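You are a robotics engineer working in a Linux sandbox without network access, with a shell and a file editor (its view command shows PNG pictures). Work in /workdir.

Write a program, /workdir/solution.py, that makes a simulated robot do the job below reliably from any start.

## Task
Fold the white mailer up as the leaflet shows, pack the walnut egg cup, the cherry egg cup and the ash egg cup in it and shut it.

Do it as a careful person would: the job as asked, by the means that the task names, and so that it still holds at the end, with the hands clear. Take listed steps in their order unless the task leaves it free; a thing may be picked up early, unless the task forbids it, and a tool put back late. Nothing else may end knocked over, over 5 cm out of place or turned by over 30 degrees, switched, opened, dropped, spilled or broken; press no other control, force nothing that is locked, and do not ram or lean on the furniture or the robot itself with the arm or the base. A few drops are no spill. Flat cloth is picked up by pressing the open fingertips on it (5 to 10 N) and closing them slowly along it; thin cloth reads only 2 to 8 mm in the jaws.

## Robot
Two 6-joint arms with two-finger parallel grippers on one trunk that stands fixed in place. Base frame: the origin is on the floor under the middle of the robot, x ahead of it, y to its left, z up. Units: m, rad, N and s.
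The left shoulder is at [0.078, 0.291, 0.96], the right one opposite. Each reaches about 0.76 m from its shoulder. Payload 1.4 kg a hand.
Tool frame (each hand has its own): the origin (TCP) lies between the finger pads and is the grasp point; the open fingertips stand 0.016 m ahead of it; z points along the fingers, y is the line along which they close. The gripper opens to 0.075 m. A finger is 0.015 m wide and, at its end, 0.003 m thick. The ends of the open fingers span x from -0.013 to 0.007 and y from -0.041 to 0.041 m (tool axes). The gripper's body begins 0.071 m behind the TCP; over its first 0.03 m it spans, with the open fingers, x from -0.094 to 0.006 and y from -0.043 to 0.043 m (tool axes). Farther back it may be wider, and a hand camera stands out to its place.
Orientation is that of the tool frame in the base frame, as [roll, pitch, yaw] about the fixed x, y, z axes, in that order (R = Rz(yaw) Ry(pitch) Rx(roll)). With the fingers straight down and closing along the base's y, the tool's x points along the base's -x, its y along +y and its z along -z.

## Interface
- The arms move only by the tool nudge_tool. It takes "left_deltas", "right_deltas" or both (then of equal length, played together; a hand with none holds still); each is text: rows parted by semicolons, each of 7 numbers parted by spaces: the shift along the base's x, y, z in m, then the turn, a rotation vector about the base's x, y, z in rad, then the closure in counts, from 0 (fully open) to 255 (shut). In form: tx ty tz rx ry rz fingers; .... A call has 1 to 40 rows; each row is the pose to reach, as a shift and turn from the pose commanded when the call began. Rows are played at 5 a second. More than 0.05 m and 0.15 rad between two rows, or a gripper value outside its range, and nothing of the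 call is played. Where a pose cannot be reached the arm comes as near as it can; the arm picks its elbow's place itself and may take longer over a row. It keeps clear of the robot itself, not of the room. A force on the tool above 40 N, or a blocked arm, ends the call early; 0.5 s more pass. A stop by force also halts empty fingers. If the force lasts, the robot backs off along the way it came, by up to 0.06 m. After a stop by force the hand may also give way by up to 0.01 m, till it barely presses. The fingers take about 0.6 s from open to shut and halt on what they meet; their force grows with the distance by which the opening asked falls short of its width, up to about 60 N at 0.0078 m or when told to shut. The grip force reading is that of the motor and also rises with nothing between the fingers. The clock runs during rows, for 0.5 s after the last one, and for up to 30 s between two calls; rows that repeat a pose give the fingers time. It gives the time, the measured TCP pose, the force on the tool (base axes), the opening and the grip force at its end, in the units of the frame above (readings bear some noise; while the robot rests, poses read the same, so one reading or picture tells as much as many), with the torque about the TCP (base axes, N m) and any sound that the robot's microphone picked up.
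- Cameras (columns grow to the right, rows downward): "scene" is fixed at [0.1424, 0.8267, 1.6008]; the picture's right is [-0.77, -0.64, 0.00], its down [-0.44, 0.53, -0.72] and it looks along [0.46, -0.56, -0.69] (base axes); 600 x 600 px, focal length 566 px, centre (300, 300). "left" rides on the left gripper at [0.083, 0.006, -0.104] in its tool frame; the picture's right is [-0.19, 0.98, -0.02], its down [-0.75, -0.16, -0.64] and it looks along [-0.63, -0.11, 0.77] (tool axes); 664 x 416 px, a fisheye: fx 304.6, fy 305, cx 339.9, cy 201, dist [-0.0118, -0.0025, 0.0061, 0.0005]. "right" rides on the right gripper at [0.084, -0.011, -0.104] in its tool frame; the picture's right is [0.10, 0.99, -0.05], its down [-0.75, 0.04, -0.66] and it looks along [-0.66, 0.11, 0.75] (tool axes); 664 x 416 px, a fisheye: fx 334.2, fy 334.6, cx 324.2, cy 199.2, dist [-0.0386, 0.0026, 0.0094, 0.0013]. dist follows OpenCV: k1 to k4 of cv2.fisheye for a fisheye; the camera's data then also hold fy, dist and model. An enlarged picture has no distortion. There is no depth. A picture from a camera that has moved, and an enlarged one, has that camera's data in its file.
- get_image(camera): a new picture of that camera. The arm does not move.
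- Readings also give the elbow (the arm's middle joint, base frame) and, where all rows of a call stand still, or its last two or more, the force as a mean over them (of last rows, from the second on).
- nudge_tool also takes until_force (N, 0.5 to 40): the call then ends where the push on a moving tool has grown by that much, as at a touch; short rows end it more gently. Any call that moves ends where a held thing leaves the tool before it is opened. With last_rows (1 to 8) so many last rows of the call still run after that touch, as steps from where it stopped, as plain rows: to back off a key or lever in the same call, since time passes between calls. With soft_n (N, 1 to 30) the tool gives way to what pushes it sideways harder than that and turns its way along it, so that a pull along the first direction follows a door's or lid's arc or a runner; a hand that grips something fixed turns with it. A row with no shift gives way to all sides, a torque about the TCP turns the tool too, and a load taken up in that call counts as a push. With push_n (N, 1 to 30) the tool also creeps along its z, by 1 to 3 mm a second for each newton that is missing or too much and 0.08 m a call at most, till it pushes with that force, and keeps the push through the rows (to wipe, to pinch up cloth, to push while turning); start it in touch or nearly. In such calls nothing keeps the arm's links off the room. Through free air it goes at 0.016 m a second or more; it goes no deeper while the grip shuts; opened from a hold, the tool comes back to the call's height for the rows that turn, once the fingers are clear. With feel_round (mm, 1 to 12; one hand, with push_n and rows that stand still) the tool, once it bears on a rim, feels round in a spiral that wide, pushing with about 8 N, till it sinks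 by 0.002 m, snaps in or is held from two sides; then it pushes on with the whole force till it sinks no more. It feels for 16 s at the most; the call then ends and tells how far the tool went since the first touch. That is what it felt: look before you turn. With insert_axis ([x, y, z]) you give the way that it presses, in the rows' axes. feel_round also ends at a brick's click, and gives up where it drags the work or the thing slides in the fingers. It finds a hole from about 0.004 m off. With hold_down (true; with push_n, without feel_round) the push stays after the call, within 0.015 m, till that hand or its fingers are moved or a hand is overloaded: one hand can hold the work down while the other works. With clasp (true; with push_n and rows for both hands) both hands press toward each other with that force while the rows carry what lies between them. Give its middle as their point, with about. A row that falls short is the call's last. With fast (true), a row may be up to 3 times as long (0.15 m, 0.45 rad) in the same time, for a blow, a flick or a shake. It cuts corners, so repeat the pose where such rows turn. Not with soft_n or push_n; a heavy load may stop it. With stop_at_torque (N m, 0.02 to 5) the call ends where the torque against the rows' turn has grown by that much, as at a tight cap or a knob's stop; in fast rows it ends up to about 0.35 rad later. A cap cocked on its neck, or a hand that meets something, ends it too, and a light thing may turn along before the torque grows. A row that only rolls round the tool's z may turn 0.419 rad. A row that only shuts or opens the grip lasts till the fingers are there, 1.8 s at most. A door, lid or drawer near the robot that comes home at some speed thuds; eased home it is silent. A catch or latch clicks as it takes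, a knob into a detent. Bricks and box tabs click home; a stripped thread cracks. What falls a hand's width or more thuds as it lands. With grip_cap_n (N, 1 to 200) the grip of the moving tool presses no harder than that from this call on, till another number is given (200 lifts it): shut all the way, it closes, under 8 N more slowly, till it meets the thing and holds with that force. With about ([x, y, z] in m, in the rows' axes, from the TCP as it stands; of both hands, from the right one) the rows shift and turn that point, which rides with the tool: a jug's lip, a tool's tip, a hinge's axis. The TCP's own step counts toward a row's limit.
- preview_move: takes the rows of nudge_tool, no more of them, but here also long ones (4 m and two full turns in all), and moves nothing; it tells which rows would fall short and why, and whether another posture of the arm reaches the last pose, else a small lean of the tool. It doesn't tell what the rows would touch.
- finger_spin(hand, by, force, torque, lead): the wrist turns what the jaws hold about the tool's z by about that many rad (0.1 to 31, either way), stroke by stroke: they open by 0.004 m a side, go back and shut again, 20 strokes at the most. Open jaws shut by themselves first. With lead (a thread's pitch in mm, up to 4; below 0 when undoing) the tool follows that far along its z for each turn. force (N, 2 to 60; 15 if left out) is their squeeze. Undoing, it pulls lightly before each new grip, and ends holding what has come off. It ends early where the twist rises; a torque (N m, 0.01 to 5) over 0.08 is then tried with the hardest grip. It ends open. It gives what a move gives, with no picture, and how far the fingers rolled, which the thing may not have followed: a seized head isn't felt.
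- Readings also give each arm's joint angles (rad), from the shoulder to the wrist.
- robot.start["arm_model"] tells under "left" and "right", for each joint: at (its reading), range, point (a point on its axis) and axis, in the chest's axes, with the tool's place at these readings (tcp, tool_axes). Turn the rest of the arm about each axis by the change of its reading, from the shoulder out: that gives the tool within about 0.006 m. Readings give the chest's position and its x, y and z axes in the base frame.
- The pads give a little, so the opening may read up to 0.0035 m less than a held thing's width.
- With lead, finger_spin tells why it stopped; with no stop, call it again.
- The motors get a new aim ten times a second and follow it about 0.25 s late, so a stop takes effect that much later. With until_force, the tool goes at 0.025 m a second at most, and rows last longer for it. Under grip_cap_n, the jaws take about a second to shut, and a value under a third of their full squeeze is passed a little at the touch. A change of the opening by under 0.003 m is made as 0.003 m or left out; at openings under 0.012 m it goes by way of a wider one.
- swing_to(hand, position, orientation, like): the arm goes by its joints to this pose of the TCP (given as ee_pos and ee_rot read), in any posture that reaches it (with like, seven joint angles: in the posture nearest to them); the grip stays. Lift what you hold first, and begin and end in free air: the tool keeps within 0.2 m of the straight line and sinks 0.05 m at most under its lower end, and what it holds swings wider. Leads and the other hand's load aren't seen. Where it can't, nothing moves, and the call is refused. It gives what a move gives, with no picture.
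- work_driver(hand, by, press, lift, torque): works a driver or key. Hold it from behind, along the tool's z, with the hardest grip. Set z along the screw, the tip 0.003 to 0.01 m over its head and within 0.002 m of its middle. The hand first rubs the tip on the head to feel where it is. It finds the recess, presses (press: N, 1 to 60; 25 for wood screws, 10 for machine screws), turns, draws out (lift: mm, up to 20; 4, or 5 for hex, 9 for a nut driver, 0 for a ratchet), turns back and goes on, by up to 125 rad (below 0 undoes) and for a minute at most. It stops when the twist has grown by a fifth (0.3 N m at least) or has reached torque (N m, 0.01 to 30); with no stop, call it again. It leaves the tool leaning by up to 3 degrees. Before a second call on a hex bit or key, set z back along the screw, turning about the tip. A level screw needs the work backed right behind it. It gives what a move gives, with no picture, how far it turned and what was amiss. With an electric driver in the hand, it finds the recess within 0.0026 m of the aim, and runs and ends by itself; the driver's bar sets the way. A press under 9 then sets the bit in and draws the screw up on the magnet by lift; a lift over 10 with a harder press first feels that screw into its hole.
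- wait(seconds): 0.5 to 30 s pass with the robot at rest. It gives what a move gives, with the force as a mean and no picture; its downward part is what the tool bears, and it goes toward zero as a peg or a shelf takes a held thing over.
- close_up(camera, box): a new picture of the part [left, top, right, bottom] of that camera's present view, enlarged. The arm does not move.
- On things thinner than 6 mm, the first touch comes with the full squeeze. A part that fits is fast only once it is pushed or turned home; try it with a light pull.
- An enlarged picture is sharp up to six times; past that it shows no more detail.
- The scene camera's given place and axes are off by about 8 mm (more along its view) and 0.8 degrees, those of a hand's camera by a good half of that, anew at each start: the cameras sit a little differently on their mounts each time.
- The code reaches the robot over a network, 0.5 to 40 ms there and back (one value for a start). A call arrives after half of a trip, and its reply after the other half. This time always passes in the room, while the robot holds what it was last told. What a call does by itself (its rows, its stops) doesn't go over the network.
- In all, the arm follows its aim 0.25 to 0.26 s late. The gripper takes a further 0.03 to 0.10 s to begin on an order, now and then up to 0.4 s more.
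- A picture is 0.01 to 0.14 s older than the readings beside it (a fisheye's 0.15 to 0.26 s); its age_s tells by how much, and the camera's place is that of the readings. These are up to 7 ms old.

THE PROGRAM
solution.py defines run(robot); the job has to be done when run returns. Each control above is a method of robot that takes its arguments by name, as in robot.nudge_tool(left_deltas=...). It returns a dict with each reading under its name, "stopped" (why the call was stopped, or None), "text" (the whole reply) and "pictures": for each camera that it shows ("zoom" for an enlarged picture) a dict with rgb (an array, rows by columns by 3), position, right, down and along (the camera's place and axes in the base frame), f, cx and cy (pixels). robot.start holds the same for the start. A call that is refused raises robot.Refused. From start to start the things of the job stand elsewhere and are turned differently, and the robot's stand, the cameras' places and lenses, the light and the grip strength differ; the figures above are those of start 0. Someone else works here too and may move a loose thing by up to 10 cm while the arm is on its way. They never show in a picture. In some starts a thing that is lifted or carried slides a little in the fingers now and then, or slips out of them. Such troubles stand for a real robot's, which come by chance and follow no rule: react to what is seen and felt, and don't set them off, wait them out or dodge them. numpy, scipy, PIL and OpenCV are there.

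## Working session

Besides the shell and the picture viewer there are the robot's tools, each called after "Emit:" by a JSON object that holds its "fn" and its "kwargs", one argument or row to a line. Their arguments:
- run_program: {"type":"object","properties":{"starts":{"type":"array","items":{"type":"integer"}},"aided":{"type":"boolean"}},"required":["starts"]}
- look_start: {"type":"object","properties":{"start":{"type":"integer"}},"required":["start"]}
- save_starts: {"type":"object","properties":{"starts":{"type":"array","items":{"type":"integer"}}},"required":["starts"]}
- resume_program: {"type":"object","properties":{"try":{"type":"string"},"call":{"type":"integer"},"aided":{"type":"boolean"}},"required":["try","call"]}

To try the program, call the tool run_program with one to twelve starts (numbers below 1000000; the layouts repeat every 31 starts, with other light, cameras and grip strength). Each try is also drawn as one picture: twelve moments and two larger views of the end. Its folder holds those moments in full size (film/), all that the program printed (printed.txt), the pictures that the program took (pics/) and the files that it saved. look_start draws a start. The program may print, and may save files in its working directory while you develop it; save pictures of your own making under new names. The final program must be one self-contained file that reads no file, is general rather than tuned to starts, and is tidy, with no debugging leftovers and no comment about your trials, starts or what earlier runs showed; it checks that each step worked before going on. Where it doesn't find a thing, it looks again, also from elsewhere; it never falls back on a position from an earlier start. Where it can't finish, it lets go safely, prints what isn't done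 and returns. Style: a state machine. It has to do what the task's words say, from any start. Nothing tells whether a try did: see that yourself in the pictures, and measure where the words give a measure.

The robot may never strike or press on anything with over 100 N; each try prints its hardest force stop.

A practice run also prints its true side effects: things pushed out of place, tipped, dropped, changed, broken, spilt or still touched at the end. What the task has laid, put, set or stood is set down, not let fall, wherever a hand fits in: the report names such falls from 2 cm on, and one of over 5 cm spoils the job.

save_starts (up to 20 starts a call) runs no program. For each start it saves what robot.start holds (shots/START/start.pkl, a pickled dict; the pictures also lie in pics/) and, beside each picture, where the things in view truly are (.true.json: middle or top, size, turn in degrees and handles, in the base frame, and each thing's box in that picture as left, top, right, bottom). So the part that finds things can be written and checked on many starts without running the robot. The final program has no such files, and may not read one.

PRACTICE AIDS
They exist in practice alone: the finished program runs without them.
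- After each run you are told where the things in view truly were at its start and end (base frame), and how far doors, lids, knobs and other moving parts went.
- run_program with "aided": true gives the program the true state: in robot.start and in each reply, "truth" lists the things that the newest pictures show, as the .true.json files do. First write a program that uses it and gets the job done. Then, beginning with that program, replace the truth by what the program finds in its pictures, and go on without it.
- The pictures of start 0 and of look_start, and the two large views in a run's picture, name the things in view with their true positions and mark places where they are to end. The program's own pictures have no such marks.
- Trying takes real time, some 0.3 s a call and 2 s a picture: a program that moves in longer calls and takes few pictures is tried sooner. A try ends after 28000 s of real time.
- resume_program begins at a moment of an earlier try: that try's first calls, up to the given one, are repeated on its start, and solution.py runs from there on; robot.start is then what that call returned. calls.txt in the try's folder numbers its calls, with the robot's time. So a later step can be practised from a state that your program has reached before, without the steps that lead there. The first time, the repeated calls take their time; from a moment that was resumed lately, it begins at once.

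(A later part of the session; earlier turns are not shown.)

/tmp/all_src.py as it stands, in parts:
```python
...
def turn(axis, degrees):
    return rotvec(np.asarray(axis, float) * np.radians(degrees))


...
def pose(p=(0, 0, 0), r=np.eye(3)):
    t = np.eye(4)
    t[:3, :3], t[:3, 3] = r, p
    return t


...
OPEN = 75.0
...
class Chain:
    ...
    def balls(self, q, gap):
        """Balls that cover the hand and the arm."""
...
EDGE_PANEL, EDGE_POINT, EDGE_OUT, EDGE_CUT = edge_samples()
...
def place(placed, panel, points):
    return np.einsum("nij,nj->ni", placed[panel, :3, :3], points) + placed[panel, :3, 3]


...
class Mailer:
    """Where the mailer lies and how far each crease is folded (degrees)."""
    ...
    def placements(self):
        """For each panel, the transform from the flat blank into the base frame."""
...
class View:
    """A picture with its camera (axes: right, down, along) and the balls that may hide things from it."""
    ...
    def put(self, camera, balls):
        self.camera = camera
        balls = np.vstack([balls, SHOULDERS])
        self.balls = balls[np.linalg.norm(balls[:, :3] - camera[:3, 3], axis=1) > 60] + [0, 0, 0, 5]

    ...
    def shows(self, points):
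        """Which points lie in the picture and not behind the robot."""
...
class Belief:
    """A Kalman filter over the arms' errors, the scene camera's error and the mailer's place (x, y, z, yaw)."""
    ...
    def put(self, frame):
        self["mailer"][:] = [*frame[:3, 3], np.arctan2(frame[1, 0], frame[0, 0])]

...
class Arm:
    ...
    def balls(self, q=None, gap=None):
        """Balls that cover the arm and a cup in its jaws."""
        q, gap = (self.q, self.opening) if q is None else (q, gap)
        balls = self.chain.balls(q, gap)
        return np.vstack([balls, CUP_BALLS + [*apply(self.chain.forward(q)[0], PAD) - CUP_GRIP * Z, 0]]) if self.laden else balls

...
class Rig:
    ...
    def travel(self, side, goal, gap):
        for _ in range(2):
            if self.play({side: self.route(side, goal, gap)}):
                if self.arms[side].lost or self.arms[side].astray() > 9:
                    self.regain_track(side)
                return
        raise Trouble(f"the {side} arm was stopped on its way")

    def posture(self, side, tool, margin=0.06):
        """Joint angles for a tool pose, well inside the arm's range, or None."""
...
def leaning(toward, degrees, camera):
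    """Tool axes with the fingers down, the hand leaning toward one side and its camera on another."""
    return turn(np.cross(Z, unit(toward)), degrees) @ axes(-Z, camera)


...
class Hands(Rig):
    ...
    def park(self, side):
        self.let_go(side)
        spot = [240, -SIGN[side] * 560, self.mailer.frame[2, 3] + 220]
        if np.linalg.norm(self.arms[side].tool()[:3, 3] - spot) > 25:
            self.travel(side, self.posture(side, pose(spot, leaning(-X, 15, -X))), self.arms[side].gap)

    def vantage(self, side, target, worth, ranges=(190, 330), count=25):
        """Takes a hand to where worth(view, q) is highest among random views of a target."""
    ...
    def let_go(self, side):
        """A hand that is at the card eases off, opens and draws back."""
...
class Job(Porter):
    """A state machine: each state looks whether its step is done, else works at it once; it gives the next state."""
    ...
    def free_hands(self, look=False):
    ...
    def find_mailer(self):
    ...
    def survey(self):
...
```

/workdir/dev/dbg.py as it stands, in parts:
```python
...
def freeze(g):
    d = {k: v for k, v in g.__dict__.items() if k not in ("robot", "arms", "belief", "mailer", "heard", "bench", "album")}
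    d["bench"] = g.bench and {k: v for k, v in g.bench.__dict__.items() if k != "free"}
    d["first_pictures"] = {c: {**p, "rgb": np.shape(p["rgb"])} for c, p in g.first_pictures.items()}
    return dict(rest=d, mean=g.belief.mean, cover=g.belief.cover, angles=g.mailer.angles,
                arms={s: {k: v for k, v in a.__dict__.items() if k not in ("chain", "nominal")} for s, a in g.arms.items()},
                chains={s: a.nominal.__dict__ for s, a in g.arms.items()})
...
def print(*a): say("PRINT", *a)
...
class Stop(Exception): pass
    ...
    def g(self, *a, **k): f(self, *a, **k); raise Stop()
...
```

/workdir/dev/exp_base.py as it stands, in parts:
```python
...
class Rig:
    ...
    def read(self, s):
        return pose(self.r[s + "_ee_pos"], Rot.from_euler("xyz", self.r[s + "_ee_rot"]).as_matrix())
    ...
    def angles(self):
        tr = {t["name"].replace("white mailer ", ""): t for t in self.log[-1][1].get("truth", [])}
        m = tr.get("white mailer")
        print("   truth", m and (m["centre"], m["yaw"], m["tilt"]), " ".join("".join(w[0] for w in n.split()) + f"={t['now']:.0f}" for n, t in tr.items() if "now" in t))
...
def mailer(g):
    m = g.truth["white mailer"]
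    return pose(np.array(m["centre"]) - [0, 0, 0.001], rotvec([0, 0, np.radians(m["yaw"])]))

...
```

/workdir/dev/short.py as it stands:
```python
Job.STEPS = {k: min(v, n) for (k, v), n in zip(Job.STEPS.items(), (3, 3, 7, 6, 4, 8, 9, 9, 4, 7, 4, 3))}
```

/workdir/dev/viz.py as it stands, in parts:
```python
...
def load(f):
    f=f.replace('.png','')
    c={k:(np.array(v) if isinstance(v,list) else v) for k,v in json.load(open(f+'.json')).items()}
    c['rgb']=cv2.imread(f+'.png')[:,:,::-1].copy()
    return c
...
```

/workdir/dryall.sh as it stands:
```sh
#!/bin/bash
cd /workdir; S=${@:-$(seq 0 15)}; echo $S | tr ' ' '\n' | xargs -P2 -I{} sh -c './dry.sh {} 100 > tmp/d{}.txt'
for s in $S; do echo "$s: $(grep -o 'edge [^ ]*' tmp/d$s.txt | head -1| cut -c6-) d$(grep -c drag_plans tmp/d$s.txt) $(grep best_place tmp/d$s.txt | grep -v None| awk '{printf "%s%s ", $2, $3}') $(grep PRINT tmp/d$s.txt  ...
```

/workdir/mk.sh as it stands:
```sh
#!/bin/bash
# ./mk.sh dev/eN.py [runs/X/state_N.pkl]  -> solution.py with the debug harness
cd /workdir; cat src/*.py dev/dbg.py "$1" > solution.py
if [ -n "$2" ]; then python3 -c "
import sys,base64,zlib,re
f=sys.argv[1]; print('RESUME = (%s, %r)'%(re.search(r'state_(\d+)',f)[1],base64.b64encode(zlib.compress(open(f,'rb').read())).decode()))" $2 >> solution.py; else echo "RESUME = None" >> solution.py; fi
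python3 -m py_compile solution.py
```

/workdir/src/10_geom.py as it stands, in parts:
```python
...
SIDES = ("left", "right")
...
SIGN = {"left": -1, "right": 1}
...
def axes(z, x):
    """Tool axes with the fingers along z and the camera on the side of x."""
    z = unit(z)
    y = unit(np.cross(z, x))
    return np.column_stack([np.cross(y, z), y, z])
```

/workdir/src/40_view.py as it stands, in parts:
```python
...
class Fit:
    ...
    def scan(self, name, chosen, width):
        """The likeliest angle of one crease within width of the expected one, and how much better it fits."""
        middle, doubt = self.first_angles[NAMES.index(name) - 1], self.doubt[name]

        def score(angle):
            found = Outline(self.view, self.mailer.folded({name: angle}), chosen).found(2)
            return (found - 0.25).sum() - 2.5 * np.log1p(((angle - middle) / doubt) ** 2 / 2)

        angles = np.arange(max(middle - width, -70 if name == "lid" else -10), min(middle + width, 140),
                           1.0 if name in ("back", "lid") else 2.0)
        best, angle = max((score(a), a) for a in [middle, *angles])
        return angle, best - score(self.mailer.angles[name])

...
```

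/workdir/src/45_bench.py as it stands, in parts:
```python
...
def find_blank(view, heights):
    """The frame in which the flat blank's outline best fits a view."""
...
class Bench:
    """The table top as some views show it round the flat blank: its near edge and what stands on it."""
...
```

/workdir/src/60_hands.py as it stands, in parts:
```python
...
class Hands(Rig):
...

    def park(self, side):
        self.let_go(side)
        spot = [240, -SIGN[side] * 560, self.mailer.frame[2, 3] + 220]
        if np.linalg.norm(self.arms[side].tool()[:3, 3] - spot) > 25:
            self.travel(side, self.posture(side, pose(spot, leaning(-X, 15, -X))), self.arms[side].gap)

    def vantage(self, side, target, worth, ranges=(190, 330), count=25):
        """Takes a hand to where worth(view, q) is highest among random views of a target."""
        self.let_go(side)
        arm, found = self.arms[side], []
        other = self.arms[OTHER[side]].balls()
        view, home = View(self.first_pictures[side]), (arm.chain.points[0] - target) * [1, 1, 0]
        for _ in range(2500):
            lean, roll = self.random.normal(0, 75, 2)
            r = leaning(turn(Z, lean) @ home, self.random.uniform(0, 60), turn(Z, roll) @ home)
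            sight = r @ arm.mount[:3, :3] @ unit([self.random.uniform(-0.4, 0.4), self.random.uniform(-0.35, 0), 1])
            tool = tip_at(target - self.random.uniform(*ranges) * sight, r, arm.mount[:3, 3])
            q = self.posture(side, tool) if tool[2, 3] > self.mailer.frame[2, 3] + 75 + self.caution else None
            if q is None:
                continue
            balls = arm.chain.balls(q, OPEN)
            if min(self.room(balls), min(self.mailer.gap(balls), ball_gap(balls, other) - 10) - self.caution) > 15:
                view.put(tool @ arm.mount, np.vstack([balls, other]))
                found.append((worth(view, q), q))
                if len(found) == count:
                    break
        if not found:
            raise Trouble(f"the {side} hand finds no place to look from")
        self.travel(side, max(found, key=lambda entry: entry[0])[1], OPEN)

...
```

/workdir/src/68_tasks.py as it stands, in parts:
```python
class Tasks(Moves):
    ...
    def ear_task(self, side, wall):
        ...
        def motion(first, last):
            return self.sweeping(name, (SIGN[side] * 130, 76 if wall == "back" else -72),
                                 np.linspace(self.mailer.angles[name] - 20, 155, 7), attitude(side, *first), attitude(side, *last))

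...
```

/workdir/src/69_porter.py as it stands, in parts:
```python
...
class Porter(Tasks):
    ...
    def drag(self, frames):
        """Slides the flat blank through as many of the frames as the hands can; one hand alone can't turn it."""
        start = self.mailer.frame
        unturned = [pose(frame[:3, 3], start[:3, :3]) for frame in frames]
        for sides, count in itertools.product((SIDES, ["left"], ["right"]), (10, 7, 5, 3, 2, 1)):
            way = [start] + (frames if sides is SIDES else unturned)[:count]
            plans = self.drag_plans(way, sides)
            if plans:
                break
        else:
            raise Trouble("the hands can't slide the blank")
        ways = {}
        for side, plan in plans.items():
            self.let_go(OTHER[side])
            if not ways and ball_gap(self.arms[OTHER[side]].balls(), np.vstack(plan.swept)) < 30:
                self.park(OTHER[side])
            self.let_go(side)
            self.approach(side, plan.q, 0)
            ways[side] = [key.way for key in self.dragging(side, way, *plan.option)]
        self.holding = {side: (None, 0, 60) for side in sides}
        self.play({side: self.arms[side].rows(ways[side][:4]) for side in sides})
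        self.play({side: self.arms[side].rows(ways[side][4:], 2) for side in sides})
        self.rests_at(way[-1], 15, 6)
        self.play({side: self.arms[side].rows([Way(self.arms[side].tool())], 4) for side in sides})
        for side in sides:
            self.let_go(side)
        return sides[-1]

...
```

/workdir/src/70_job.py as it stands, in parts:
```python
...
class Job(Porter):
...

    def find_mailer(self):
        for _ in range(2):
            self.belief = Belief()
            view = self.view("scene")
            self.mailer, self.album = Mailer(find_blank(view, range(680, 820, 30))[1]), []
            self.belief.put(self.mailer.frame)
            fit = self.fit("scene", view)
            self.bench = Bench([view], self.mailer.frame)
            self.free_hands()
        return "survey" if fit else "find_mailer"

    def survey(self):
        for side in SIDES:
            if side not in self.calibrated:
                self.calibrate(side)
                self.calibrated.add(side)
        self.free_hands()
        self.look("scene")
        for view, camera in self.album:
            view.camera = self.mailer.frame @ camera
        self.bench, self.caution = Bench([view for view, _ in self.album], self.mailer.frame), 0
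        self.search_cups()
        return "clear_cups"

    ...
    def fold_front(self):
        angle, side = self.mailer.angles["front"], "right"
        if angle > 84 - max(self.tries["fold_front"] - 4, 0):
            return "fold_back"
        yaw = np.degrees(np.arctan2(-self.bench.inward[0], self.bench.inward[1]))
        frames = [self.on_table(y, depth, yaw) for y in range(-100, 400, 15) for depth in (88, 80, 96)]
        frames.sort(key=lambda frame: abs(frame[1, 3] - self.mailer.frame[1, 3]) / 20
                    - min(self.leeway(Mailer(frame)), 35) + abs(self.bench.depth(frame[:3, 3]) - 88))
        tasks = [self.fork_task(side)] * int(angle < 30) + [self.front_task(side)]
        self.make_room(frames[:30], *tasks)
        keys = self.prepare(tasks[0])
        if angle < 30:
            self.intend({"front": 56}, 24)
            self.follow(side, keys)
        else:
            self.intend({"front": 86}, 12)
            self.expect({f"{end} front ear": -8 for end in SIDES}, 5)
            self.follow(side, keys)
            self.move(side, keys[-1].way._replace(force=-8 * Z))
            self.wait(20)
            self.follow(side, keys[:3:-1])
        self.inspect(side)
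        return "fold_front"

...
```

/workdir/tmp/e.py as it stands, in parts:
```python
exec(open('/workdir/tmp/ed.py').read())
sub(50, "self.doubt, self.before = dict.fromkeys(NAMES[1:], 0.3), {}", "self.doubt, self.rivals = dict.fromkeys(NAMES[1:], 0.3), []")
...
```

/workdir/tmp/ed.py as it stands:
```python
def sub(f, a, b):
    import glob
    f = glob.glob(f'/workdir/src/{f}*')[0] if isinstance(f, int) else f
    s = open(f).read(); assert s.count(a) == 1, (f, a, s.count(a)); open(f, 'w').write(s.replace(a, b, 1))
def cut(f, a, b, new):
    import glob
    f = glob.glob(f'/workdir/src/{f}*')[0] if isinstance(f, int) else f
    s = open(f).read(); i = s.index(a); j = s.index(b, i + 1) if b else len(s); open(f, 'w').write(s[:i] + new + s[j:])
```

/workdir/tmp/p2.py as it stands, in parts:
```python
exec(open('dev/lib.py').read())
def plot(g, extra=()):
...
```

Emit:
{"fn": "run_program", "kwargs": {
  "starts": [2,11,12,14],
  "aided": true
}}

```text
start 2: the program ran to its end; ended at 39 s after 8 calls; force stops 0; side effects: none; picture: runs/061_start2/film.png
truly, at the start (base frame, m): white mailer middle [0.482, 0.305, 0.734], turned -92.0 degrees; walnut egg cup middle [0.523, -0.072, 0.754], turned 33.0 degrees; white mailer inside top [0.486, 0.305, 0.735], turned -92.0 degrees; cherry egg cup middle [0.566, 0.049, 0.754], turned -73.0 degrees; ash egg cup middle [0.473, 0.02, 0.754], turned -178.0 degrees; white mailer right front ear middle [0.394, 0.194, 0.734], turned to -0.0 degrees (shut 90.0, open 0.0); white mailer front wall middle [0.397, 0.308, 0.734], turned to 0.0 degrees (shut 90.0, open 0.0); white mailer right outer wall middle [0.478, 0.187, 0.734], turned to -0.0 degrees (shut 90.0, open 0.0); white mailer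 right wall top middle [0.477, 0.158, 0.734], turned to 0.0 degrees (shut 90.0, open 0.0); white mailer right inner wall middle [0.476, 0.129, 0.734], turned to 0.0 degrees (shut 90.0, open 0.0); white mailer left front ear middle [0.401, 0.422, 0.734], turned to -0.0 degrees (shut 90.0, open 0.0); white mailer left outer wall middle [0.485, 0.423, 0.734], turned to -0.0 degrees (shut 90.0, open 0.0); white mailer right back ear middle [0.562, 0.188, 0.734], turned to 0.0 degrees (shut 90.0, open 0.0); white mailer back wall middle [0.567, 0.302, 0.734], turned to -0.0 degrees (shut 90.0, open 0.0); white mailer left wall top middle [0.486, 0.452, 0.734], turned to 0.0 degrees (shut 90.0, open 0.0); white mailer left inner wall middle [0.487, 0.481, 0.734], turned to 0.0 degrees (shut 90.0, open 0.0)
truly, at the end (base frame, m): white mailer middle [0.482, 0.305, 0.734], turned -92.0 degrees; walnut egg cup middle [0.523, -0.072, 0.754], turned 33.0 degrees; white mailer inside top [0.486, 0.305, 0.735], turned -92.0 degrees; cherry egg cup middle [0.566, 0.049, 0.754], turned -73.0 degrees; ash egg cup middle [0.473, 0.02, 0.754], turned -178.0 degrees; white mailer left front ear middle [0.401, 0.422, 0.734], turned to -0.0 degrees (shut 90.0, open 0.0); white mailer left inner wall middle [0.487, 0.481, 0.734], turned to 0.0 degrees (shut 90.0, open 0.0); white mailer left wall top middle [0.486, 0.452, 0.734], turned to 0.0 degrees (shut 90.0, open 0.0); white mailer left outer wall middle [0.485, 0.423, 0.734], turned to -0.0 degrees (shut 90.0, open 0.0); white mailer front wall middle [0.397, 0.308, 0.734], turned to 0.0 degrees (shut 90.0, open 0.0); white mailer left back ear middle [0.569, 0.416, 0.734], turned to 0.0 degrees (shut 90.0, open 0.0); white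 mailer right front ear middle [0.394, 0.194, 0.734], turned to -0.0 degrees (shut 90.0, open 0.0)
truly, parts that move: white mailer right front ear turns from 90 (shut) to 0 (open) degrees: -0 at the start, -0 to -0 on the way, -0 at the end; white mailer front wall turns from 90 (shut) to 0 (open) degrees: 0 at the start, 0 to 0 on the way, 0 at the end; white mailer right outer wall turns from 90 (shut) to 0 (open) degrees: -0 at the start, -0 to -0 on the way, -0 at the end; white mailer right wall top turns from 90 (shut) to 0 (open) degrees: 0 at the start, 0 to 0 on the way, 0 at the end; white mailer right inner wall turns from 90 (shut) to 0 (open) degrees: 0 at the start, 0 to 0 on the way, 0 at the end; white mailer left front ear turns from 90 (shut) to 0 (open) degrees: -0 at the start, -0 to -0 on the way, -0 at the end; white mailer left outer wall turns from 90 (shut) to 0 (open) degrees: -0 at the start, -0 to -0 on the way, -0 at the end; white mailer right back ear turns from 90 (shut) to 0 (open) degrees: 0 at the start, 0 to 0 on the way, 0 at the end

start 11: the program ran to its end; ended at 41 s after 10 calls; force stops 0; side effects: none; picture: runs/061_start11/film.png
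truly, at the start (base frame, m): white mailer middle [0.347, 0.213, 0.749], turned -86.0 degrees; walnut egg cup middle [0.376, -0.153, 0.77], turned 31.0 degrees; white mailer inside top [0.351, 0.213, 0.75], turned -86.0 degrees; cherry egg cup middle [0.428, -0.049, 0.77], turned 110.0 degrees; ash egg cup middle [0.502, -0.023, 0.77], turned -157.0 degrees; white mailer front wall middle [0.262, 0.207, 0.749], turned to 0.0 degrees (shut 90.0, open 0.0); white mailer left outer wall middle [0.339, 0.33, 0.749], turned to 0.0 degrees (shut 90.0, open 0.0); white mailer left front ear middle [0.255, 0.321, 0.749], turned to -0.0 degrees (shut 90.0, open 0.0); white mailer back wall middle [0.432, 0.218, 0.749], turned to -0.0 degrees (shut 90.0, open 0.0); white mailer left wall top middle [0.337, 0.36, 0.749], turned to 0.0 degrees (shut 90.0, open 0.0); white mailer right outer wall middle [0.355, 0.095, 0.749], turned to 0.0 degrees (shut 90.0, open 0.0); white mailer right front ear middle [0.271, 0.093, 0.749], turned to -0.0 degrees (shut 90.0, open 0.0); white mailer left back ear middle [0.423, 0.332, 0.749], turned to 0.0 degrees (shut 90.0, open 0.0); white mailer left inner wall middle [0.335, 0.388, 0.749], turned to 0.0 degrees (shut 90.0, open 0.0); white mailer right wall top middle [0.357, 0.066, 0.749], turned to 0.0 degrees (shut 90.0, open 0.0); white mailer right back ear middle [0.438, 0.104, 0.749], turned to 0.0 degrees (shut 90.0, open 0.0)
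truly, at the end (base frame, m): white mailer middle [0.347, 0.213, 0.749], turned -86.0 degrees; walnut egg cup middle [0.376, -0.153, 0.77], turned 31.0 degrees; white mailer inside top [0.351, 0.213, 0.75], turned -86.0 degrees; cherry egg cup middle [0.428, -0.049, 0.77], turned 110.0 degrees; ash egg cup middle [0.502, -0.023, 0.77], turned -157.0 degrees; white mailer left inner wall middle [0.335, 0.388, 0.749], turned to 0.0 degrees (shut 90.0, open 0.0); white mailer left wall top middle [0.337, 0.36, 0.749], turned to 0.0 degrees (shut 90.0, open 0.0); white mailer left front ear middle [0.255, 0.321, 0.749], turned to -0.0 degrees (shut 90.0, open 0.0); white mailer left outer wall middle [0.339, 0.33, 0.749], turned to 0.0 degrees (shut 90.0, open 0.0); white mailer left back ear middle [0.423, 0.332, 0.749], turned to 0.0 degrees (shut 90.0, open 0.0); mailer leaflet middle [0.593, 0.636, 0.881], turned -73.0 degrees; white mailer front wall middle [0.262, 0.207, 0.749], turned to 0.0 degrees (shut 90.0, open 0.0); white mailer left lid wing middle [0.512, 0.326, 0.749], turned to 0.0 degrees (shut 90.0, open 0.0); white mailer back wall middle [0.432, 0.218, 0.749], turned to -0.0 degrees (shut 90.0, open 0.0)
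truly, parts that move: white mailer front wall turns from 90 (shut) to 0 (open) degrees: 0 at the start, 0 to 0 on the way, 0 at the end; white mailer left outer wall turns from 90 (shut) to 0 (open) degrees: 0 at the start, 0 to 0 on the way, 0 at the end; white mailer left front ear turns from 90 (shut) to 0 (open) degrees: -0 at the start, -0 to -0 on the way, -0 at the end; white mailer back wall turns from 90 (shut) to 0 (open) degrees: -0 at the start, -0 to -0 on the way, -0 at the end; white mailer left wall top turns from 90 (shut) to 0 (open) degrees: 0 at the start, 0 to 0 on the way, 0 at the end; white mailer right outer wall turns from 90 (shut) to 0 (open) degrees: 0 at the start, 0 to 0 on the way, 0 at the end; white mailer right front ear turns from 90 (shut) to 0 (open) degrees: -0 at the start, -0 to -0 on the way, -0 at the end; white mailer left back ear turns from 90 (shut) to 0 (open) degrees: 0 at the start, 0 to 0 on the way, 0 at the end

start 12: the program ran to its end; ended at 40 s after 10 calls; force stops 0; side effects: none; picture: runs/061_start12/film.png
truly, at the start (base frame, m): white mailer middle [0.441, 0.21, 0.731], turned -93.0 degrees; walnut egg cup middle [0.607, 0.022, 0.75], turned 84.0 degrees; white mailer inside top [0.445, 0.21, 0.732], turned -93.0 degrees; cherry egg cup middle [0.579, -0.083, 0.75], turned 55.0 degrees; ash egg cup middle [0.526, -0.112, 0.75], turned 124.0 degrees; white mailer front wall middle [0.356, 0.215, 0.731], turned to 0.0 degrees (shut 90.0, open 0.0); white mailer left front ear middle [0.363, 0.329, 0.731], turned to -0.0 degrees (shut 90.0, open 0.0); white mailer right front ear middle [0.351, 0.101, 0.731], turned to -0.0 degrees (shut 90.0, open 0.0); white mailer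 left outer wall middle [0.447, 0.328, 0.731], turned to 0.0 degrees (shut 90.0, open 0.0); white mailer right outer wall middle [0.434, 0.092, 0.731], turned to 0.0 degrees (shut 90.0, open 0.0); white mailer left wall top middle [0.449, 0.357, 0.731], turned to 0.0 degrees (shut 90.0, open 0.0); white mailer right wall top middle [0.433, 0.063, 0.731], turned to 0.0 degrees (shut 90.0, open 0.0); white mailer back wall middle [0.526, 0.205, 0.731], turned to -0.0 degrees (shut 90.0, open 0.0); white mailer left inner wall middle [0.45, 0.386, 0.731], turned to 0.0 degrees (shut 90.0, open 0.0); white mailer right inner wall middle [0.431, 0.034, 0.731], turned to 0.0 degrees (shut 90.0, open 0.0); white mailer left back ear middle [0.531, 0.319, 0.731], turned to 0.0 degrees (shut 90.0, open 0.0)
truly, at the end (base frame, m): white mailer middle [0.441, 0.21, 0.731], turned -93.0 degrees; walnut egg cup middle [0.607, 0.022, 0.75], turned 84.0 degrees; white mailer inside top [0.445, 0.21, 0.732], turned -93.0 degrees; cherry egg cup middle [0.579, -0.083, 0.75], turned 55.0 degrees; ash egg cup middle [0.526, -0.112, 0.75], turned 124.0 degrees; white mailer left front ear middle [0.363, 0.329, 0.731], turned to -0.0 degrees (shut 90.0, open 0.0); white mailer left inner wall middle [0.45, 0.386, 0.731], turned to 0.0 degrees (shut 90.0, open 0.0); white mailer left wall top middle [0.449, 0.357, 0.731], turned to 0.0 degrees (shut 90.0, open 0.0); white mailer left outer wall middle [0.447, 0.328, 0.731], turned to 0.0 degrees (shut 90.0, open 0.0); white mailer front wall middle [0.356, 0.215, 0.731], turned to 0.0 degrees (shut 90.0, open 0.0)
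truly, parts that move: white mailer front wall turns from 90 (shut) to 0 (open) degrees: 0 at the start, 0 to 0 on the way, 0 at the end; white mailer left front ear turns from 90 (shut) to 0 (open) degrees: -0 at the start, -0 to -0 on the way, -0 at the end; white mailer right front ear turns from 90 (shut) to 0 (open) degrees: -0 at the start, -0 to -0 on the way, -0 at the end; white mailer left outer wall turns from 90 (shut) to 0 (open) degrees: 0 at the start, 0 to 0 on the way, 0 at the end; white mailer right outer wall turns from 90 (shut) to 0 (open) degrees: 0 at the start, 0 to 0 on the way, 0 at the end; white mailer left wall top turns from 90 (shut) to 0 (open) degrees: 0 at the start, 0 to 0 on the way, 0 at the end; white mailer right wall top turns from 90 (shut) to 0 (open) degrees: 0 at the start, 0 to 0 on the way, 0 at the end; white mailer back wall turns from 90 (shut) to 0 (open) degrees: -0 at the start, -0 to -0 on the way, -0 at the end

start 14: the program ran to its end; ended at 1439 s after 431 calls; force stops 0; side effects: none; picture: runs/061_start14/film.png
truly, at the start (base frame, m): white mailer middle [0.503, 0.092, 0.746], turned 23.0 degrees; walnut egg cup middle [0.414, -0.221, 0.767], turned -2.0 degrees; white mailer inside top [0.501, 0.096, 0.747], turned 23.0 degrees; cherry egg cup middle [0.324, -0.208, 0.767], turned 126.0 degrees; ash egg cup middle [0.535, -0.13, 0.767], turned -59.0 degrees; white mailer left back ear middle [0.365, 0.124, 0.746], turned to 0.0 degrees (shut 90.0, open 0.0); white mailer left lid wing middle [0.341, 0.21, 0.746], turned to 0.0 degrees (shut 90.0, open 0.0); white mailer left inner wall middle [0.341, 0.022, 0.746], turned to 0.0 degrees (shut 90.0, open 0.0); white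 mailer left wall top middle [0.367, 0.034, 0.746], turned to 0.0 degrees (shut 90.0, open 0.0); white mailer left outer wall middle [0.394, 0.045, 0.746], turned to -0.0 degrees (shut 90.0, open 0.0); white mailer left front ear middle [0.431, -0.03, 0.746], turned to -0.0 degrees (shut 90.0, open 0.0); white mailer back wall middle [0.469, 0.171, 0.746], turned to -0.0 degrees (shut 90.0, open 0.0); white mailer lid middle [0.436, 0.248, 0.746], turned to -0.0 degrees (shut 90.0, open 0.0); white mailer tuck flap middle [0.404, 0.323, 0.746], turned to -0.0 degrees (shut 90.0, open 0.0); white mailer front wall middle [0.536, 0.014, 0.746], turned to 0.0 degrees (shut 90.0, open 0.0); white mailer right lid wing middle [0.529, 0.291, 0.746], turned to 0.0 degrees (shut 90.0, open 0.0)
truly, at the end (base frame, m): 
truly, parts that move: white mailer left back ear turns from 90 (shut) to 0 (open) degrees: 0 at the start, -6.4 to 154.6 on the way, 89.5 at the end; white mailer left lid wing turns from 90 (shut) to 0 (open) degrees: 0 at the start, 0 to 157.6 on the way, 90.1 at the end; white mailer left inner wall turns from 90 (shut) to 0 (open) degrees: 0 at the start, 0 to 96.3 on the way, 92.2 at the end; white mailer left wall top turns from 90 (shut) to 0 (open) degrees: 0 at the start, 0 to 103.2 on the way, 87.1 at the end; white mailer left outer wall turns from 90 (shut) to 0 (open) degrees: -0 at the start, -0.2 to 90.5 on the way, 89.5 at the end; white mailer left front ear turns from 90 (shut) to 0 (open) degrees: -0 at the start, -59.5 to 150.5 on the way, 89.5 at the end; white mailer back wall turns from 90 (shut) to 0 (open) degrees: -0 at the start, -0.3 to 91.8 on the way, 91.3 at the end; white mailer lid turns from 90 (shut) to 0 (open) degrees: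 -0 at the start, -53.1 to 90.8 on the way, 90.8 at the end
```

```bash
cd /workdir && for s in 2 11 12 14; do echo "== $s"; grep -a "MARK\|PRINT\|Error" runs/061_start$s/out.txt | cut -c1-90 | sed 's/=== MARK//; s/t=0 //' | tr '\n' ';'; echo; done
```

```text
== 2
PRINT Not done: find mailer, survey, clear cups, fold front, fold back, fold ears, fold wa; end call 8;
== 11
PRINT Not done: find mailer, survey, clear cups, fold front, fold back, fold ears, fold wa; end call 10;
== 12
PRINT Not done: find mailer, survey, clear cups, fold front, fold back, fold ears, fold wa; end call 10;
== 14
 survey real=28 call 4; clear_cups real=124 call 38; fold_front real=169 call 66; fold_back real=365 call 130; fold_ears real=495 call 157; fold_walls real=859 call 213; fold_wings real=1119 call 282; fold_tuck real=1729 call 355; pack real=1840 call 369; shut real=1945 call 410; leave real=2089 call 430;PRINT The mailer is folded, packed and shut.; end call 431;
```

```bash
cd /workdir; for s in 2 11 12; do grep -a look runs/061_start$s/out.txt | head -2 | cut -c1-120; done; python3 - <<'E'
import cv2, glob, numpy as np
ims = [cv2.resize(cv2.imread(sorted(glob.glob(f'runs/061_start{s}/v*s.jpg'))[1])[240:440, 190:430], None, fx=1.6, fy=1.6, interpolation=cv2.INTER_CUBIC) for s in (2, 11, 12)]
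cv2.imwrite('tmp/m.png', np.hstack(ims))
E
```

```text
[1] look s 0.94x507 0.2s box=[482 305 734],-92,0 est=[481.5 293.1 717. ],-92.5 
[4] look s FAILED 4.3s box=[482 305 734],-92,0 est=[ 685. -115.  740.],-93.0 
[1] look s 0.95x414 0.2s box=[347 213 749],-86,0 est=[355.2 215.3 754.1],-85.9 
[4] look s FAILED 4.6s box=[347 213 749],-86,0 est=[735. 595. 680.],165.0 
[1] look s 0.96x599 0.1s box=[441 210 731],-93,0 est=[400.6 203.7 739.7],-94.2 
[4] look s FAILED 2.8s box=[441 210 731],-93,0 est=[770. 590. 770.],162.0 
```

View /workdir/tmp/m.png

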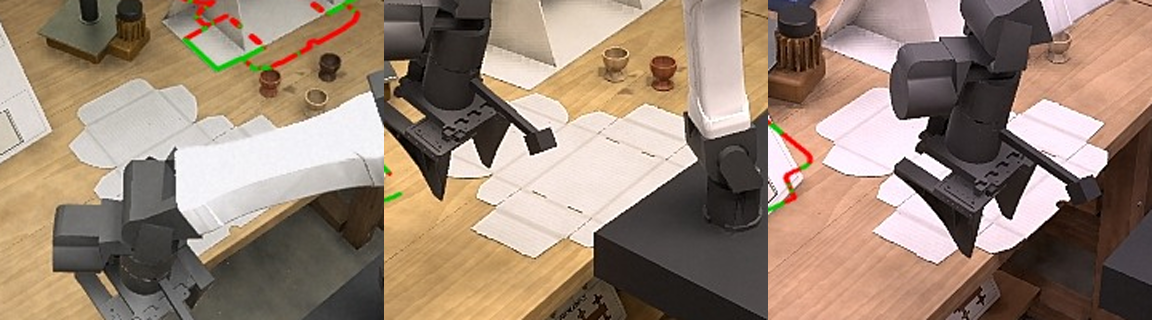

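```bash
cd /workdir && cat > tmp/p1.py <<'E'
exec(open('dev/lib.py').read())
class R: pass
for s in range(0, 16):
    r = R(); r.start = pickle.load(open(f'shots/{s}/start.pkl', 'rb')); g = Job(r); v = View(r.start['pictures']['scene']); out = []
    for spot, bearing in (((240, 560, 965), -X), ((130, 545, 1005), -Y), ((80, 550, 1005), -Y)):
        q = g.posture('left', pose(spot, leaning(bearing, 15 * (spot[0] > 200), bearing)))
        if q is None: out.append(None); continue
        v.put(v.given, g.arms['left'].chain.balls(q, 75))
        out.append([round(v.shows(place(m.placements(), EDGE_PANEL, EDGE_POINT)).mean(), 2) for m in (Mailer(pose([x, y, 745], turn(Z, -90))) for x, y in ((370, 40), (400, 250)))])
    print(s, v.given[:3, 3].round(), np.array(out).ravel())
print(g.arms['left'].chain.limits[0], g.arms['right'].chain.limits[0])
E
python3 tmp/p1.py; python3 log.py 061_start14 "" 4500
```

```text
0 [ 142.  827. 1601.] [0.59 0.46 1.   1.   1.   1.  ]
1 [ -90. 1601. 2041.] [0.38 0.55 0.72 0.94 0.98 1.  ]
2 [ -41.  742. 1682.] [0.32 0.3  0.63 0.61 0.89 0.93]
3 [  13.  833. 1701.] [0.43 0.3  0.85 0.85 1.   1.  ]
4 [  62.  770. 1664.] [0.56 0.41 0.99 0.96 1.   1.  ]
5 [  64. 1119. 1416.] [0.3  0.57 0.67 0.96 1.   1.  ]
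6 [ -99.  861. 1531.] [0.77 0.48 0.2  0.14 0.17 0.36]
7 [-222. 1002. 2317.] [0.7  0.56 0.89 0.85 0.95 1.  ]
8 [ 116.  990. 1624.] [0.35 0.38 0.99 1.   1.   1.  ]
9 [ 189.  847. 1545.] [0.64 0.52 1.   1.   1.   1.  ]
10 [ -25. 1231. 1694.] [0.4  0.45 0.6  0.82 0.95 1.  ]
11 [-637. 1388. 1772.] [0.62 0.61 0.35 0.62 0.17 0.51]
12 [-332. 1483. 1821.] [0.53 0.57 0.29 0.64 0.37 0.74]
13 [-240.  877. 2306.] [0.77 0.6  0.9  0.84 0.96 0.97]
14 [-264. 1549. 1793.] [0.45 0.61 0.35 0.75 0.56 0.89]
15 [ 206.  935. 1548.] [0.56 0.63 1.   1.   1.   1.  ]
[-2.58  3.02] [-2.58  3.02]
1s @503,92,23; 
# survey t=0 call 4;  search_cups [[317, -211], [406, -225], [529, -132]] edge 284,-4.9; 
# clear_cups t=0 call 38; 
# fold_front t=0 call 66;  best_place 11 (383,125,-95);  drag_plans 11 (497,93,23)->(410,106,-36) [((0, 248), 42), ((0, -72), 42)]; 79r @373,126,-16;  drag_plans 11 (373,135,-16)->(372,124,-72) [((0, 248), 42), ((112, -72), 30)]; 93r @304,108,-53;  drag_plans 8 (302,125,-53)->(383,125,-95) [((0, 248), 42), ((112, -72), 15)]; 104r @395,133,-97; 115r front=48; 128r front=94 lfe=-32/-1 rfe=-32/-1; 
# fold_back t=0 call 130;  best_place 11 (350,130,-110); 138r @357,130,-110; 150l back=6 lid=9 rw=16; 157r back=79? lid=-20? rw=-7; 
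# fold_ears t=0 call 157;  best_place 10 (387,40,-90); 165r @396,42,-90; 173l front=76 lfe=-27/0 rfe=-13/-3; 179l lfe=89; 188l back=69 lbe=92; 193l rfe=-21/-1; 203r rfe=90; 213r rbe=94; 
# fold_walls t=0 call 213; 221l front=93?; 226r back=90;  !! 234 row 3 (right hand): LEFT;  !! 243 heard: click, click;  !! 244 row 3 (right hand): LEFT; 250r rbe=90 ro=90 rt=87 ri=93 @386,47,-89;  !! 266 row 1 (left hand): LEFT;  !! 269 heard: click, click; 282l lo=90 lt=87 li=92 @390,37,-92; 
# fold_wings t=0 call 282; 292l(0.74); 299l lid=-1? lw=62; 304r(0.71); 314l lid=-6? lw=87 @400,37,-93; 322r(0.74); 328r(0.74) lid=0 rw=63; 339r rw=92?; 341r lid=-5?; 
# fold_tuck t=0 call 355; 358l(0.67); 367r lid=-30 tuck=64 @411,33,-95; 
# pack t=0 call 369; 381r lw=90; 407r(0.72); 
# shut t=0 call 410; 426l lid=91 tuck=89 @422,31,-96; 428l(0.70); 
# leave t=0 call 430; 
PRINT The mailer is folded, packed and shut.; 
# end call 431;
```

```bash
cd /workdir && cat > tmp/e1.py <<'E'
exec(open('tmp/ed.py').read())
cut(60, "    def park(self", "    def vantage(", '''    def park(self, side):
        """Takes a hand aside, where its arm hides least of the mailer from the scene camera."""
        self.let_go(side)
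        arm, view = self.arms[side], View(self.first_pictures["scene"])

        def shown(q):
            view.put(view.given, arm.chain.balls(q, OPEN))
            return view.shows(place(self.mailer.placements(), EDGE_PANEL, EDGE_POINT)).mean().round(1)

        spots = [np.array([x, -SIGN[side] * 550, 1000]) for x in ((240, 80) if side == "left" else (240,))]
        q = max((self.posture(side, pose(spot, axes(-Z, arm.chain.points[0] - spot)), 0) for spot in spots), key=shown)
        if np.abs(q - arm.q).max() > 0.1:
            self.travel(side, q, arm.gap)

''')
cut(70, "    def find_mailer(self", "    def survey(", '''    def find_mailer(self):
        self.belief = Belief()
        view = self.view("scene")
        self.mailer, self.album = Mailer(find_blank(view, range(680, 820, 30))[1]), []
        self.belief.put(self.mailer.frame)
        fit = self.fit("scene", view)
        self.bench = Bench([view], self.mailer.frame)
        self.free_hands()
        return "survey" if fit else "find_mailer"

''')
sub(69, "(10, 7, 5, 3, 2, 1)", "(7, 5, 3, 2, 1)")
sub(40, """-70 if name == "lid" else -10)""", """-70 if name.endswith(("lid", "ear")) else -10)""")
sub(70, """{f"{end} front ear": -8 for end in SIDES}, 5)""", """{f"{end} front ear": -15 for end in SIDES}, 10)""")
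sub(68, "np.linspace(self.mailer.angles[name] - 20, 155, 7)", "np.linspace(self.mailer.angles[name] - 20 - min(self.doubt[name], 10), 155, 7)")
E
python3 tmp/e1.py; grep -n "def axes" -A6 src/10_geom.py; ./mk.sh dev/short.py; time ./dryall.sh 2 12 11 4
```

```text
88:def axes(z, x):
89-    """Tool axes with the fingers along z and the camera on the side of x."""
90-    z = unit(z)
91-    y = unit(np.cross(z, x))
92-    return np.column_stack([np.cross(y, z), y, z])
93-
94-
2: 340,-2.6 d1 11(440,245,-93) 13(403,170,-110) 12(442,40,-90)    371
12: 255,-1.7 d1 10(349,200,-92) 13(315,170,-110) 12(356,40,-90)    393
11: 264,1.7 d0 13(319,10,-110) 12(363,40,-90)    365
4: 300,2.4 d1 11(380,200,-88) 13(348,170,-110) 12(398,40,-90)    377
real	1m17.384s
user	2m13.371s
sys	0m3.108s
```

Emit:
{"fn": "run_program", "kwargs": {
  "starts": [2,11,12,4],
  "aided": true
}}

```text
start 2: the program ran to its end; ended at 1393 s after 428 calls; force stops 0; side effects: none; picture: runs/062_start2/film.png
truly, at the start (base frame, m): white mailer middle [0.482, 0.305, 0.734], turned -92.0 degrees; walnut egg cup middle [0.523, -0.072, 0.754], turned 33.0 degrees; white mailer inside top [0.486, 0.305, 0.735], turned -92.0 degrees; cherry egg cup middle [0.566, 0.049, 0.754], turned -73.0 degrees; ash egg cup middle [0.473, 0.02, 0.754], turned -178.0 degrees; white mailer right front ear middle [0.394, 0.194, 0.734], turned to -0.0 degrees (shut 90.0, open 0.0); white mailer front wall middle [0.397, 0.308, 0.734], turned to 0.0 degrees (shut 90.0, open 0.0); white mailer right outer wall middle [0.478, 0.187, 0.734], turned to -0.0 degrees (shut 90.0, open 0.0); white mailer right wall top middle [0.477, 0.158, 0.734], turned to 0.0 degrees (shut 90.0, open 0.0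); white mailer right inner wall middle [0.476, 0.129, 0.734], turned to 0.0 degrees (shut 90.0, open 0.0); white mailer left front ear middle [0.401, 0.422, 0.734], turned to -0.0 degrees (shut 90.0, open 0.0); white mailer left outer wall middle [0.485, 0.423, 0.734], turned to -0.0 degrees (shut 90.0, open 0.0); white mailer right back ear middle [0.562, 0.188, 0.734], turned to 0.0 degrees (shut 90.0, open 0.0); white mailer back wall middle [0.567, 0.302, 0.734], turned to -0.0 degrees (shut 90.0, open 0.0); white mailer left wall top middle [0.486, 0.452, 0.734], turned to 0.0 degrees (shut 90.0, open 0.0); white mailer left inner wall middle [0.487, 0.481, 0.734], turned to 0.0 degrees (shut 90.0, open 0.0)
truly, at the end (base frame, m): white mailer middle [0.472, 0.034, 0.734], turned -93.0 degrees
truly, parts that move: white mailer right front ear turns from 90 (shut) to 0 (open) degrees: -0 at the start, -11.9 to 145.3 on the way, 89.5 at the end; white mailer front wall turns from 90 (shut) to 0 (open) degrees: 0 at the start, 0 to 143.5 on the way, 89.2 at the end; white mailer right outer wall turns from 90 (shut) to 0 (open) degrees: -0 at the start, -0 to 90.5 on the way, 89.5 at the end; white mailer right wall top turns from 90 (shut) to 0 (open) degrees: 0 at the start, -0.1 to 103.1 on the way, 86.7 at the end; white mailer right inner wall turns from 90 (shut) to 0 (open) degrees: 0 at the start, 0 to 101.6 on the way, 92.6 at the end; white mailer left front ear turns from 90 (shut) to 0 (open) degrees: -0 at the start, -11.9 to 155 on the way, 89.5 at the end; white mailer left outer wall turns from 90 (shut) to 0 (open) degrees: -0 at the start, -0 to 90.5 on the way, 89.5 at the end; white mailer right back ear turns from 90 (shut) to 0 (open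) degrees: 0 at the start, -5.2 to 152.8 on the way, 89.5 at the end

start 11: the program ran to its end; ended at 1421 s after 412 calls; force stops 0; side effects: none; picture: runs/062_start11/film.png
truly, at the start (base frame, m): white mailer middle [0.347, 0.213, 0.749], turned -86.0 degrees; walnut egg cup middle [0.376, -0.153, 0.77], turned 31.0 degrees; white mailer inside top [0.351, 0.213, 0.75], turned -86.0 degrees; cherry egg cup middle [0.428, -0.049, 0.77], turned 110.0 degrees; ash egg cup middle [0.502, -0.023, 0.77], turned -157.0 degrees; white mailer front wall middle [0.262, 0.207, 0.749], turned to 0.0 degrees (shut 90.0, open 0.0); white mailer left outer wall middle [0.339, 0.33, 0.749], turned to 0.0 degrees (shut 90.0, open 0.0); white mailer left front ear middle [0.255, 0.321, 0.749], turned to -0.0 degrees (shut 90.0, open 0.0); white mailer back wall middle [0.432, 0.218, 0.749], turned to -0.0 degrees (shut 90.0, open 0.0); white mailer left wall top middle [0.337, 0.36, 0.749], turned to 0.0 degrees (shut 90.0, open 0.0); white mailer right outer wall middle [0.355, 0.095, 0.749], turned to 0.0 degrees (shut 90.0, open 0.0); white mailer right front ear middle [0.271, 0.093, 0.749], turned to -0.0 degrees (shut 90.0, open 0.0); white mailer left back ear middle [0.423, 0.332, 0.749], turned to 0.0 degrees (shut 90.0, open 0.0); white mailer left inner wall middle [0.335, 0.388, 0.749], turned to 0.0 degrees (shut 90.0, open 0.0); white mailer right wall top middle [0.357, 0.066, 0.749], turned to 0.0 degrees (shut 90.0, open 0.0); white mailer right back ear middle [0.438, 0.104, 0.749], turned to 0.0 degrees (shut 90.0, open 0.0)
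truly, at the end (base frame, m): mailer leaflet middle [0.593, 0.636, 0.881], turned -73.0 degrees
truly, parts that move: white mailer front wall turns from 90 (shut) to 0 (open) degrees: 0 at the start, 0 to 150 on the way, 89.1 at the end; white mailer left outer wall turns from 90 (shut) to 0 (open) degrees: 0 at the start, 0 to 90.5 on the way, 89.5 at the end; white mailer left front ear turns from 90 (shut) to 0 (open) degrees: -0 at the start, -27.7 to 155.7 on the way, 89.5 at the end; white mailer back wall turns from 90 (shut) to 0 (open) degrees: -0 at the start, -0.1 to 91.8 on the way, 91.4 at the end; white mailer left wall top turns from 90 (shut) to 0 (open) degrees: 0 at the start, -0.1 to 103.1 on the way, 88.8 at the end; white mailer right outer wall turns from 90 (shut) to 0 (open) degrees: 0 at the start, 0 to 90.5 on the way, 89.5 at the end; white mailer right front ear turns from 90 (shut) to 0 (open) degrees: -0 at the start, -27.7 to 155 on the way, 89.5 at the end; white mailer left back ear turns from 90 (shut) to 0 (open) degrees: 0 at the start, -4.2 to 154.3 on the way, 89.5 at the end

start 12: the program ran to its end; ended at 1798 s after 473 calls; force stops 0; side effects: order box flap is still touched; picture: runs/062_start12/film.png
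truly, at the start (base frame, m): white mailer middle [0.441, 0.21, 0.731], turned -93.0 degrees; walnut egg cup middle [0.607, 0.022, 0.75], turned 84.0 degrees; white mailer inside top [0.445, 0.21, 0.732], turned -93.0 degrees; cherry egg cup middle [0.579, -0.083, 0.75], turned 55.0 degrees; ash egg cup middle [0.526, -0.112, 0.75], turned 124.0 degrees; white mailer front wall middle [0.356, 0.215, 0.731], turned to 0.0 degrees (shut 90.0, open 0.0); white mailer left front ear middle [0.363, 0.329, 0.731], turned to -0.0 degrees (shut 90.0, open 0.0); white mailer right front ear middle [0.351, 0.101, 0.731], turned to -0.0 degrees (shut 90.0, open 0.0); white mailer left outer wall middle [0.447, 0.328, 0.731], turned to 0.0 degrees (shut 90.0, open 0.0); white mailer right outer wall middle [0.434, 0.092, 0.731], turned to 0.0 degrees (shut 90.0, open 0.0); white mailer left wall top middle [0.449, 0.357, 0.731], turned to 0.0 degrees (shut 90.0, open 0.0); white mailer right wall top middle [0.433, 0.063, 0.731], turned to 0.0 degrees (shut 90.0, open 0.0); white mailer back wall middle [0.526, 0.205, 0.731], turned to -0.0 degrees (shut 90.0, open 0.0); white mailer left inner wall middle [0.45, 0.386, 0.731], turned to 0.0 degrees (shut 90.0, open 0.0); white mailer right inner wall middle [0.431, 0.034, 0.731], turned to 0.0 degrees (shut 90.0, open 0.0); white mailer left back ear middle [0.531, 0.319, 0.731], turned to 0.0 degrees (shut 90.0, open 0.0)
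truly, at the end (base frame, m): white mailer inside top [0.319, -0.017, 0.717], turned -3.0 degrees
truly, parts that move: white mailer front wall turns from 90 (shut) to 0 (open) degrees: 0 at the start, 0 to 149.6 on the way, 90.5 at the end; white mailer left front ear turns from 90 (shut) to 0 (open) degrees: -0 at the start, -27.7 to 157.1 on the way, 89.5 at the end; white mailer right front ear turns from 90 (shut) to 0 (open) degrees: -0 at the start, -27.7 to 151.9 on the way, 89.5 at the end; white mailer left outer wall turns from 90 (shut) to 0 (open) degrees: 0 at the start, 0 to 90.5 on the way, 89.5 at the end; white mailer right outer wall turns from 90 (shut) to 0 (open) degrees: 0 at the start, 0 to 90.5 on the way, 89.5 at the end; white mailer left wall top turns from 90 (shut) to 0 (open) degrees: 0 at the start, 0 to 103.3 on the way, 87.6 at the end; white mailer right wall top turns from 90 (shut) to 0 (open) degrees: 0 at the start, 0 to 103.2 on the way, 95.9 at the end; white mailer back wall turns from 90 (shut) to 0 (open) degrees: -0 at the start, -0.1 to 91.8 on the way, 90.2 at the end

start 4: the program ran to its end; ended at 1791 s after 477 calls; force stops 0; side effects: none; picture: runs/062_start4/film.png
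truly, at the start (base frame, m): white mailer middle [0.479, 0.199, 0.744], turned -91.0 degrees; walnut egg cup middle [0.527, -0.274, 0.764], turned 81.0 degrees; white mailer inside top [0.483, 0.199, 0.745], turned -91.0 degrees; cherry egg cup middle [0.428, -0.192, 0.764], turned 154.0 degrees; ash egg cup middle [0.517, -0.15, 0.764], turned -175.0 degrees; white mailer right front ear middle [0.392, 0.087, 0.744], turned to -0.0 degrees (shut 90.0, open 0.0); white mailer front wall middle [0.394, 0.202, 0.744], turned to 0.0 degrees (shut 90.0, open 0.0); white mailer right outer wall middle [0.476, 0.081, 0.744], turned to -0.0 degrees (shut 90.0, open 0.0); white mailer right wall top middle [0.475, 0.052, 0.744], turned to 0.0 degrees (shut 90.0, open 0.0); white mailer right inner wall middle [0.475, 0.023, 0.744], turned to 0.0 degrees (shut 90.0, open 0.0); white mailer left front ear middle [0.398, 0.316, 0.744], turned to -0.0 degrees (shut 90.0, open 0.0); white mailer right back ear middle [0.56, 0.083, 0.744], turned to 0.0 degrees (shut 90.0, open 0.0); white mailer left outer wall middle [0.482, 0.317, 0.744], turned to -0.0 degrees (shut 90.0, open 0.0); white mailer back wall middle [0.565, 0.197, 0.744], turned to -0.0 degrees (shut 90.0, open 0.0); white mailer left wall top middle [0.483, 0.347, 0.744], turned to 0.0 degrees (shut 90.0, open 0.0)
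truly, at the end (base frame, m): 
truly, parts that move: white mailer right front ear turns from 90 (shut) to 0 (open) degrees: -0 at the start, -18.6 to 153.4 on the way, 89.5 at the end; white mailer front wall turns from 90 (shut) to 0 (open) degrees: 0 at the start, 0 to 145.6 on the way, 89.3 at the end; white mailer right outer wall turns from 90 (shut) to 0 (open) degrees: -0 at the start, -0 to 90.5 on the way, 89.5 at the end; white mailer right wall top turns from 90 (shut) to 0 (open) degrees: 0 at the start, 0 to 103.4 on the way, 86.9 at the end; white mailer right inner wall turns from 90 (shut) to 0 (open) degrees: 0 at the start, 0 to 100.6 on the way, 92.3 at the end; white mailer left front ear turns from 90 (shut) to 0 (open) degrees: -0 at the start, -18.6 to 152.4 on the way, 89.5 at the end; white mailer right back ear turns from 90 (shut) to 0 (open) degrees: 0 at the start, -0.7 to 155 on the way, 89.5 at the end; white mailer left outer wall turns from 90 (shut) to 0 (open) degrees: -0 at the start, -0 to 90.5 on the way, 89.5 at the end
```

```bash
cd /workdir && cat > sum.sh <<'E'
#!/bin/bash
cd /workdir; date; for d in runs/$1_start*; do echo "== $d"; grep -a "MARK\|PRINT\|Error" $d/out.txt | cut -c1-80 | sed 's/=== MARK//; s/t=0 //; s/ call//; s/PRINT//; /end/!s/real=[0-9]* //; s/fold_//' | tr '\n' ';'; echo; done
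E
chmod +x sum.sh; ./sum.sh 062
```

```text
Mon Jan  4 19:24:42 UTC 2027
== runs/062_start11
 survey t=12 3; survey: the left arm was stopped on its way; clear_cups 52; front 84; back 118; ears 146; walls 205; wings 279; tuck 342; pack 355; shut 393; leave 411; The mailer is folded, packed and shut.; end 412;
== runs/062_start12
 survey t=14 3; clear_cups 34; front 64; back 88; ears 116; walls 169; wings 240; tuck 302; pack 316; shut 358; wings 380; tuck 418; pack 418; shut 418; shut: the mailer doesn't look as it should; shut: the mailer doesn't look as it should; Not done: shut, leave; end 473;
== runs/062_start2
 survey t=14 3; clear_cups 33; front 65; back 114; ears 146; walls 204; wings 280; tuck 337; pack 351; shut 402; leave 426; The mailer is folded, packed and shut.; end 428;
== runs/062_start4
 survey t=15 3; clear_cups 36; front 67; back 106; ears 138; walls 197; wings 268; tuck 342; pack 350; shut 398; shut: the mailer doesn't look as it should; shut: the mailer doesn't look as it should; shut: the mailer doesn't look as it should; shut: the mailer doesn't look as it should; Not done: shut, leave; end 477;
```

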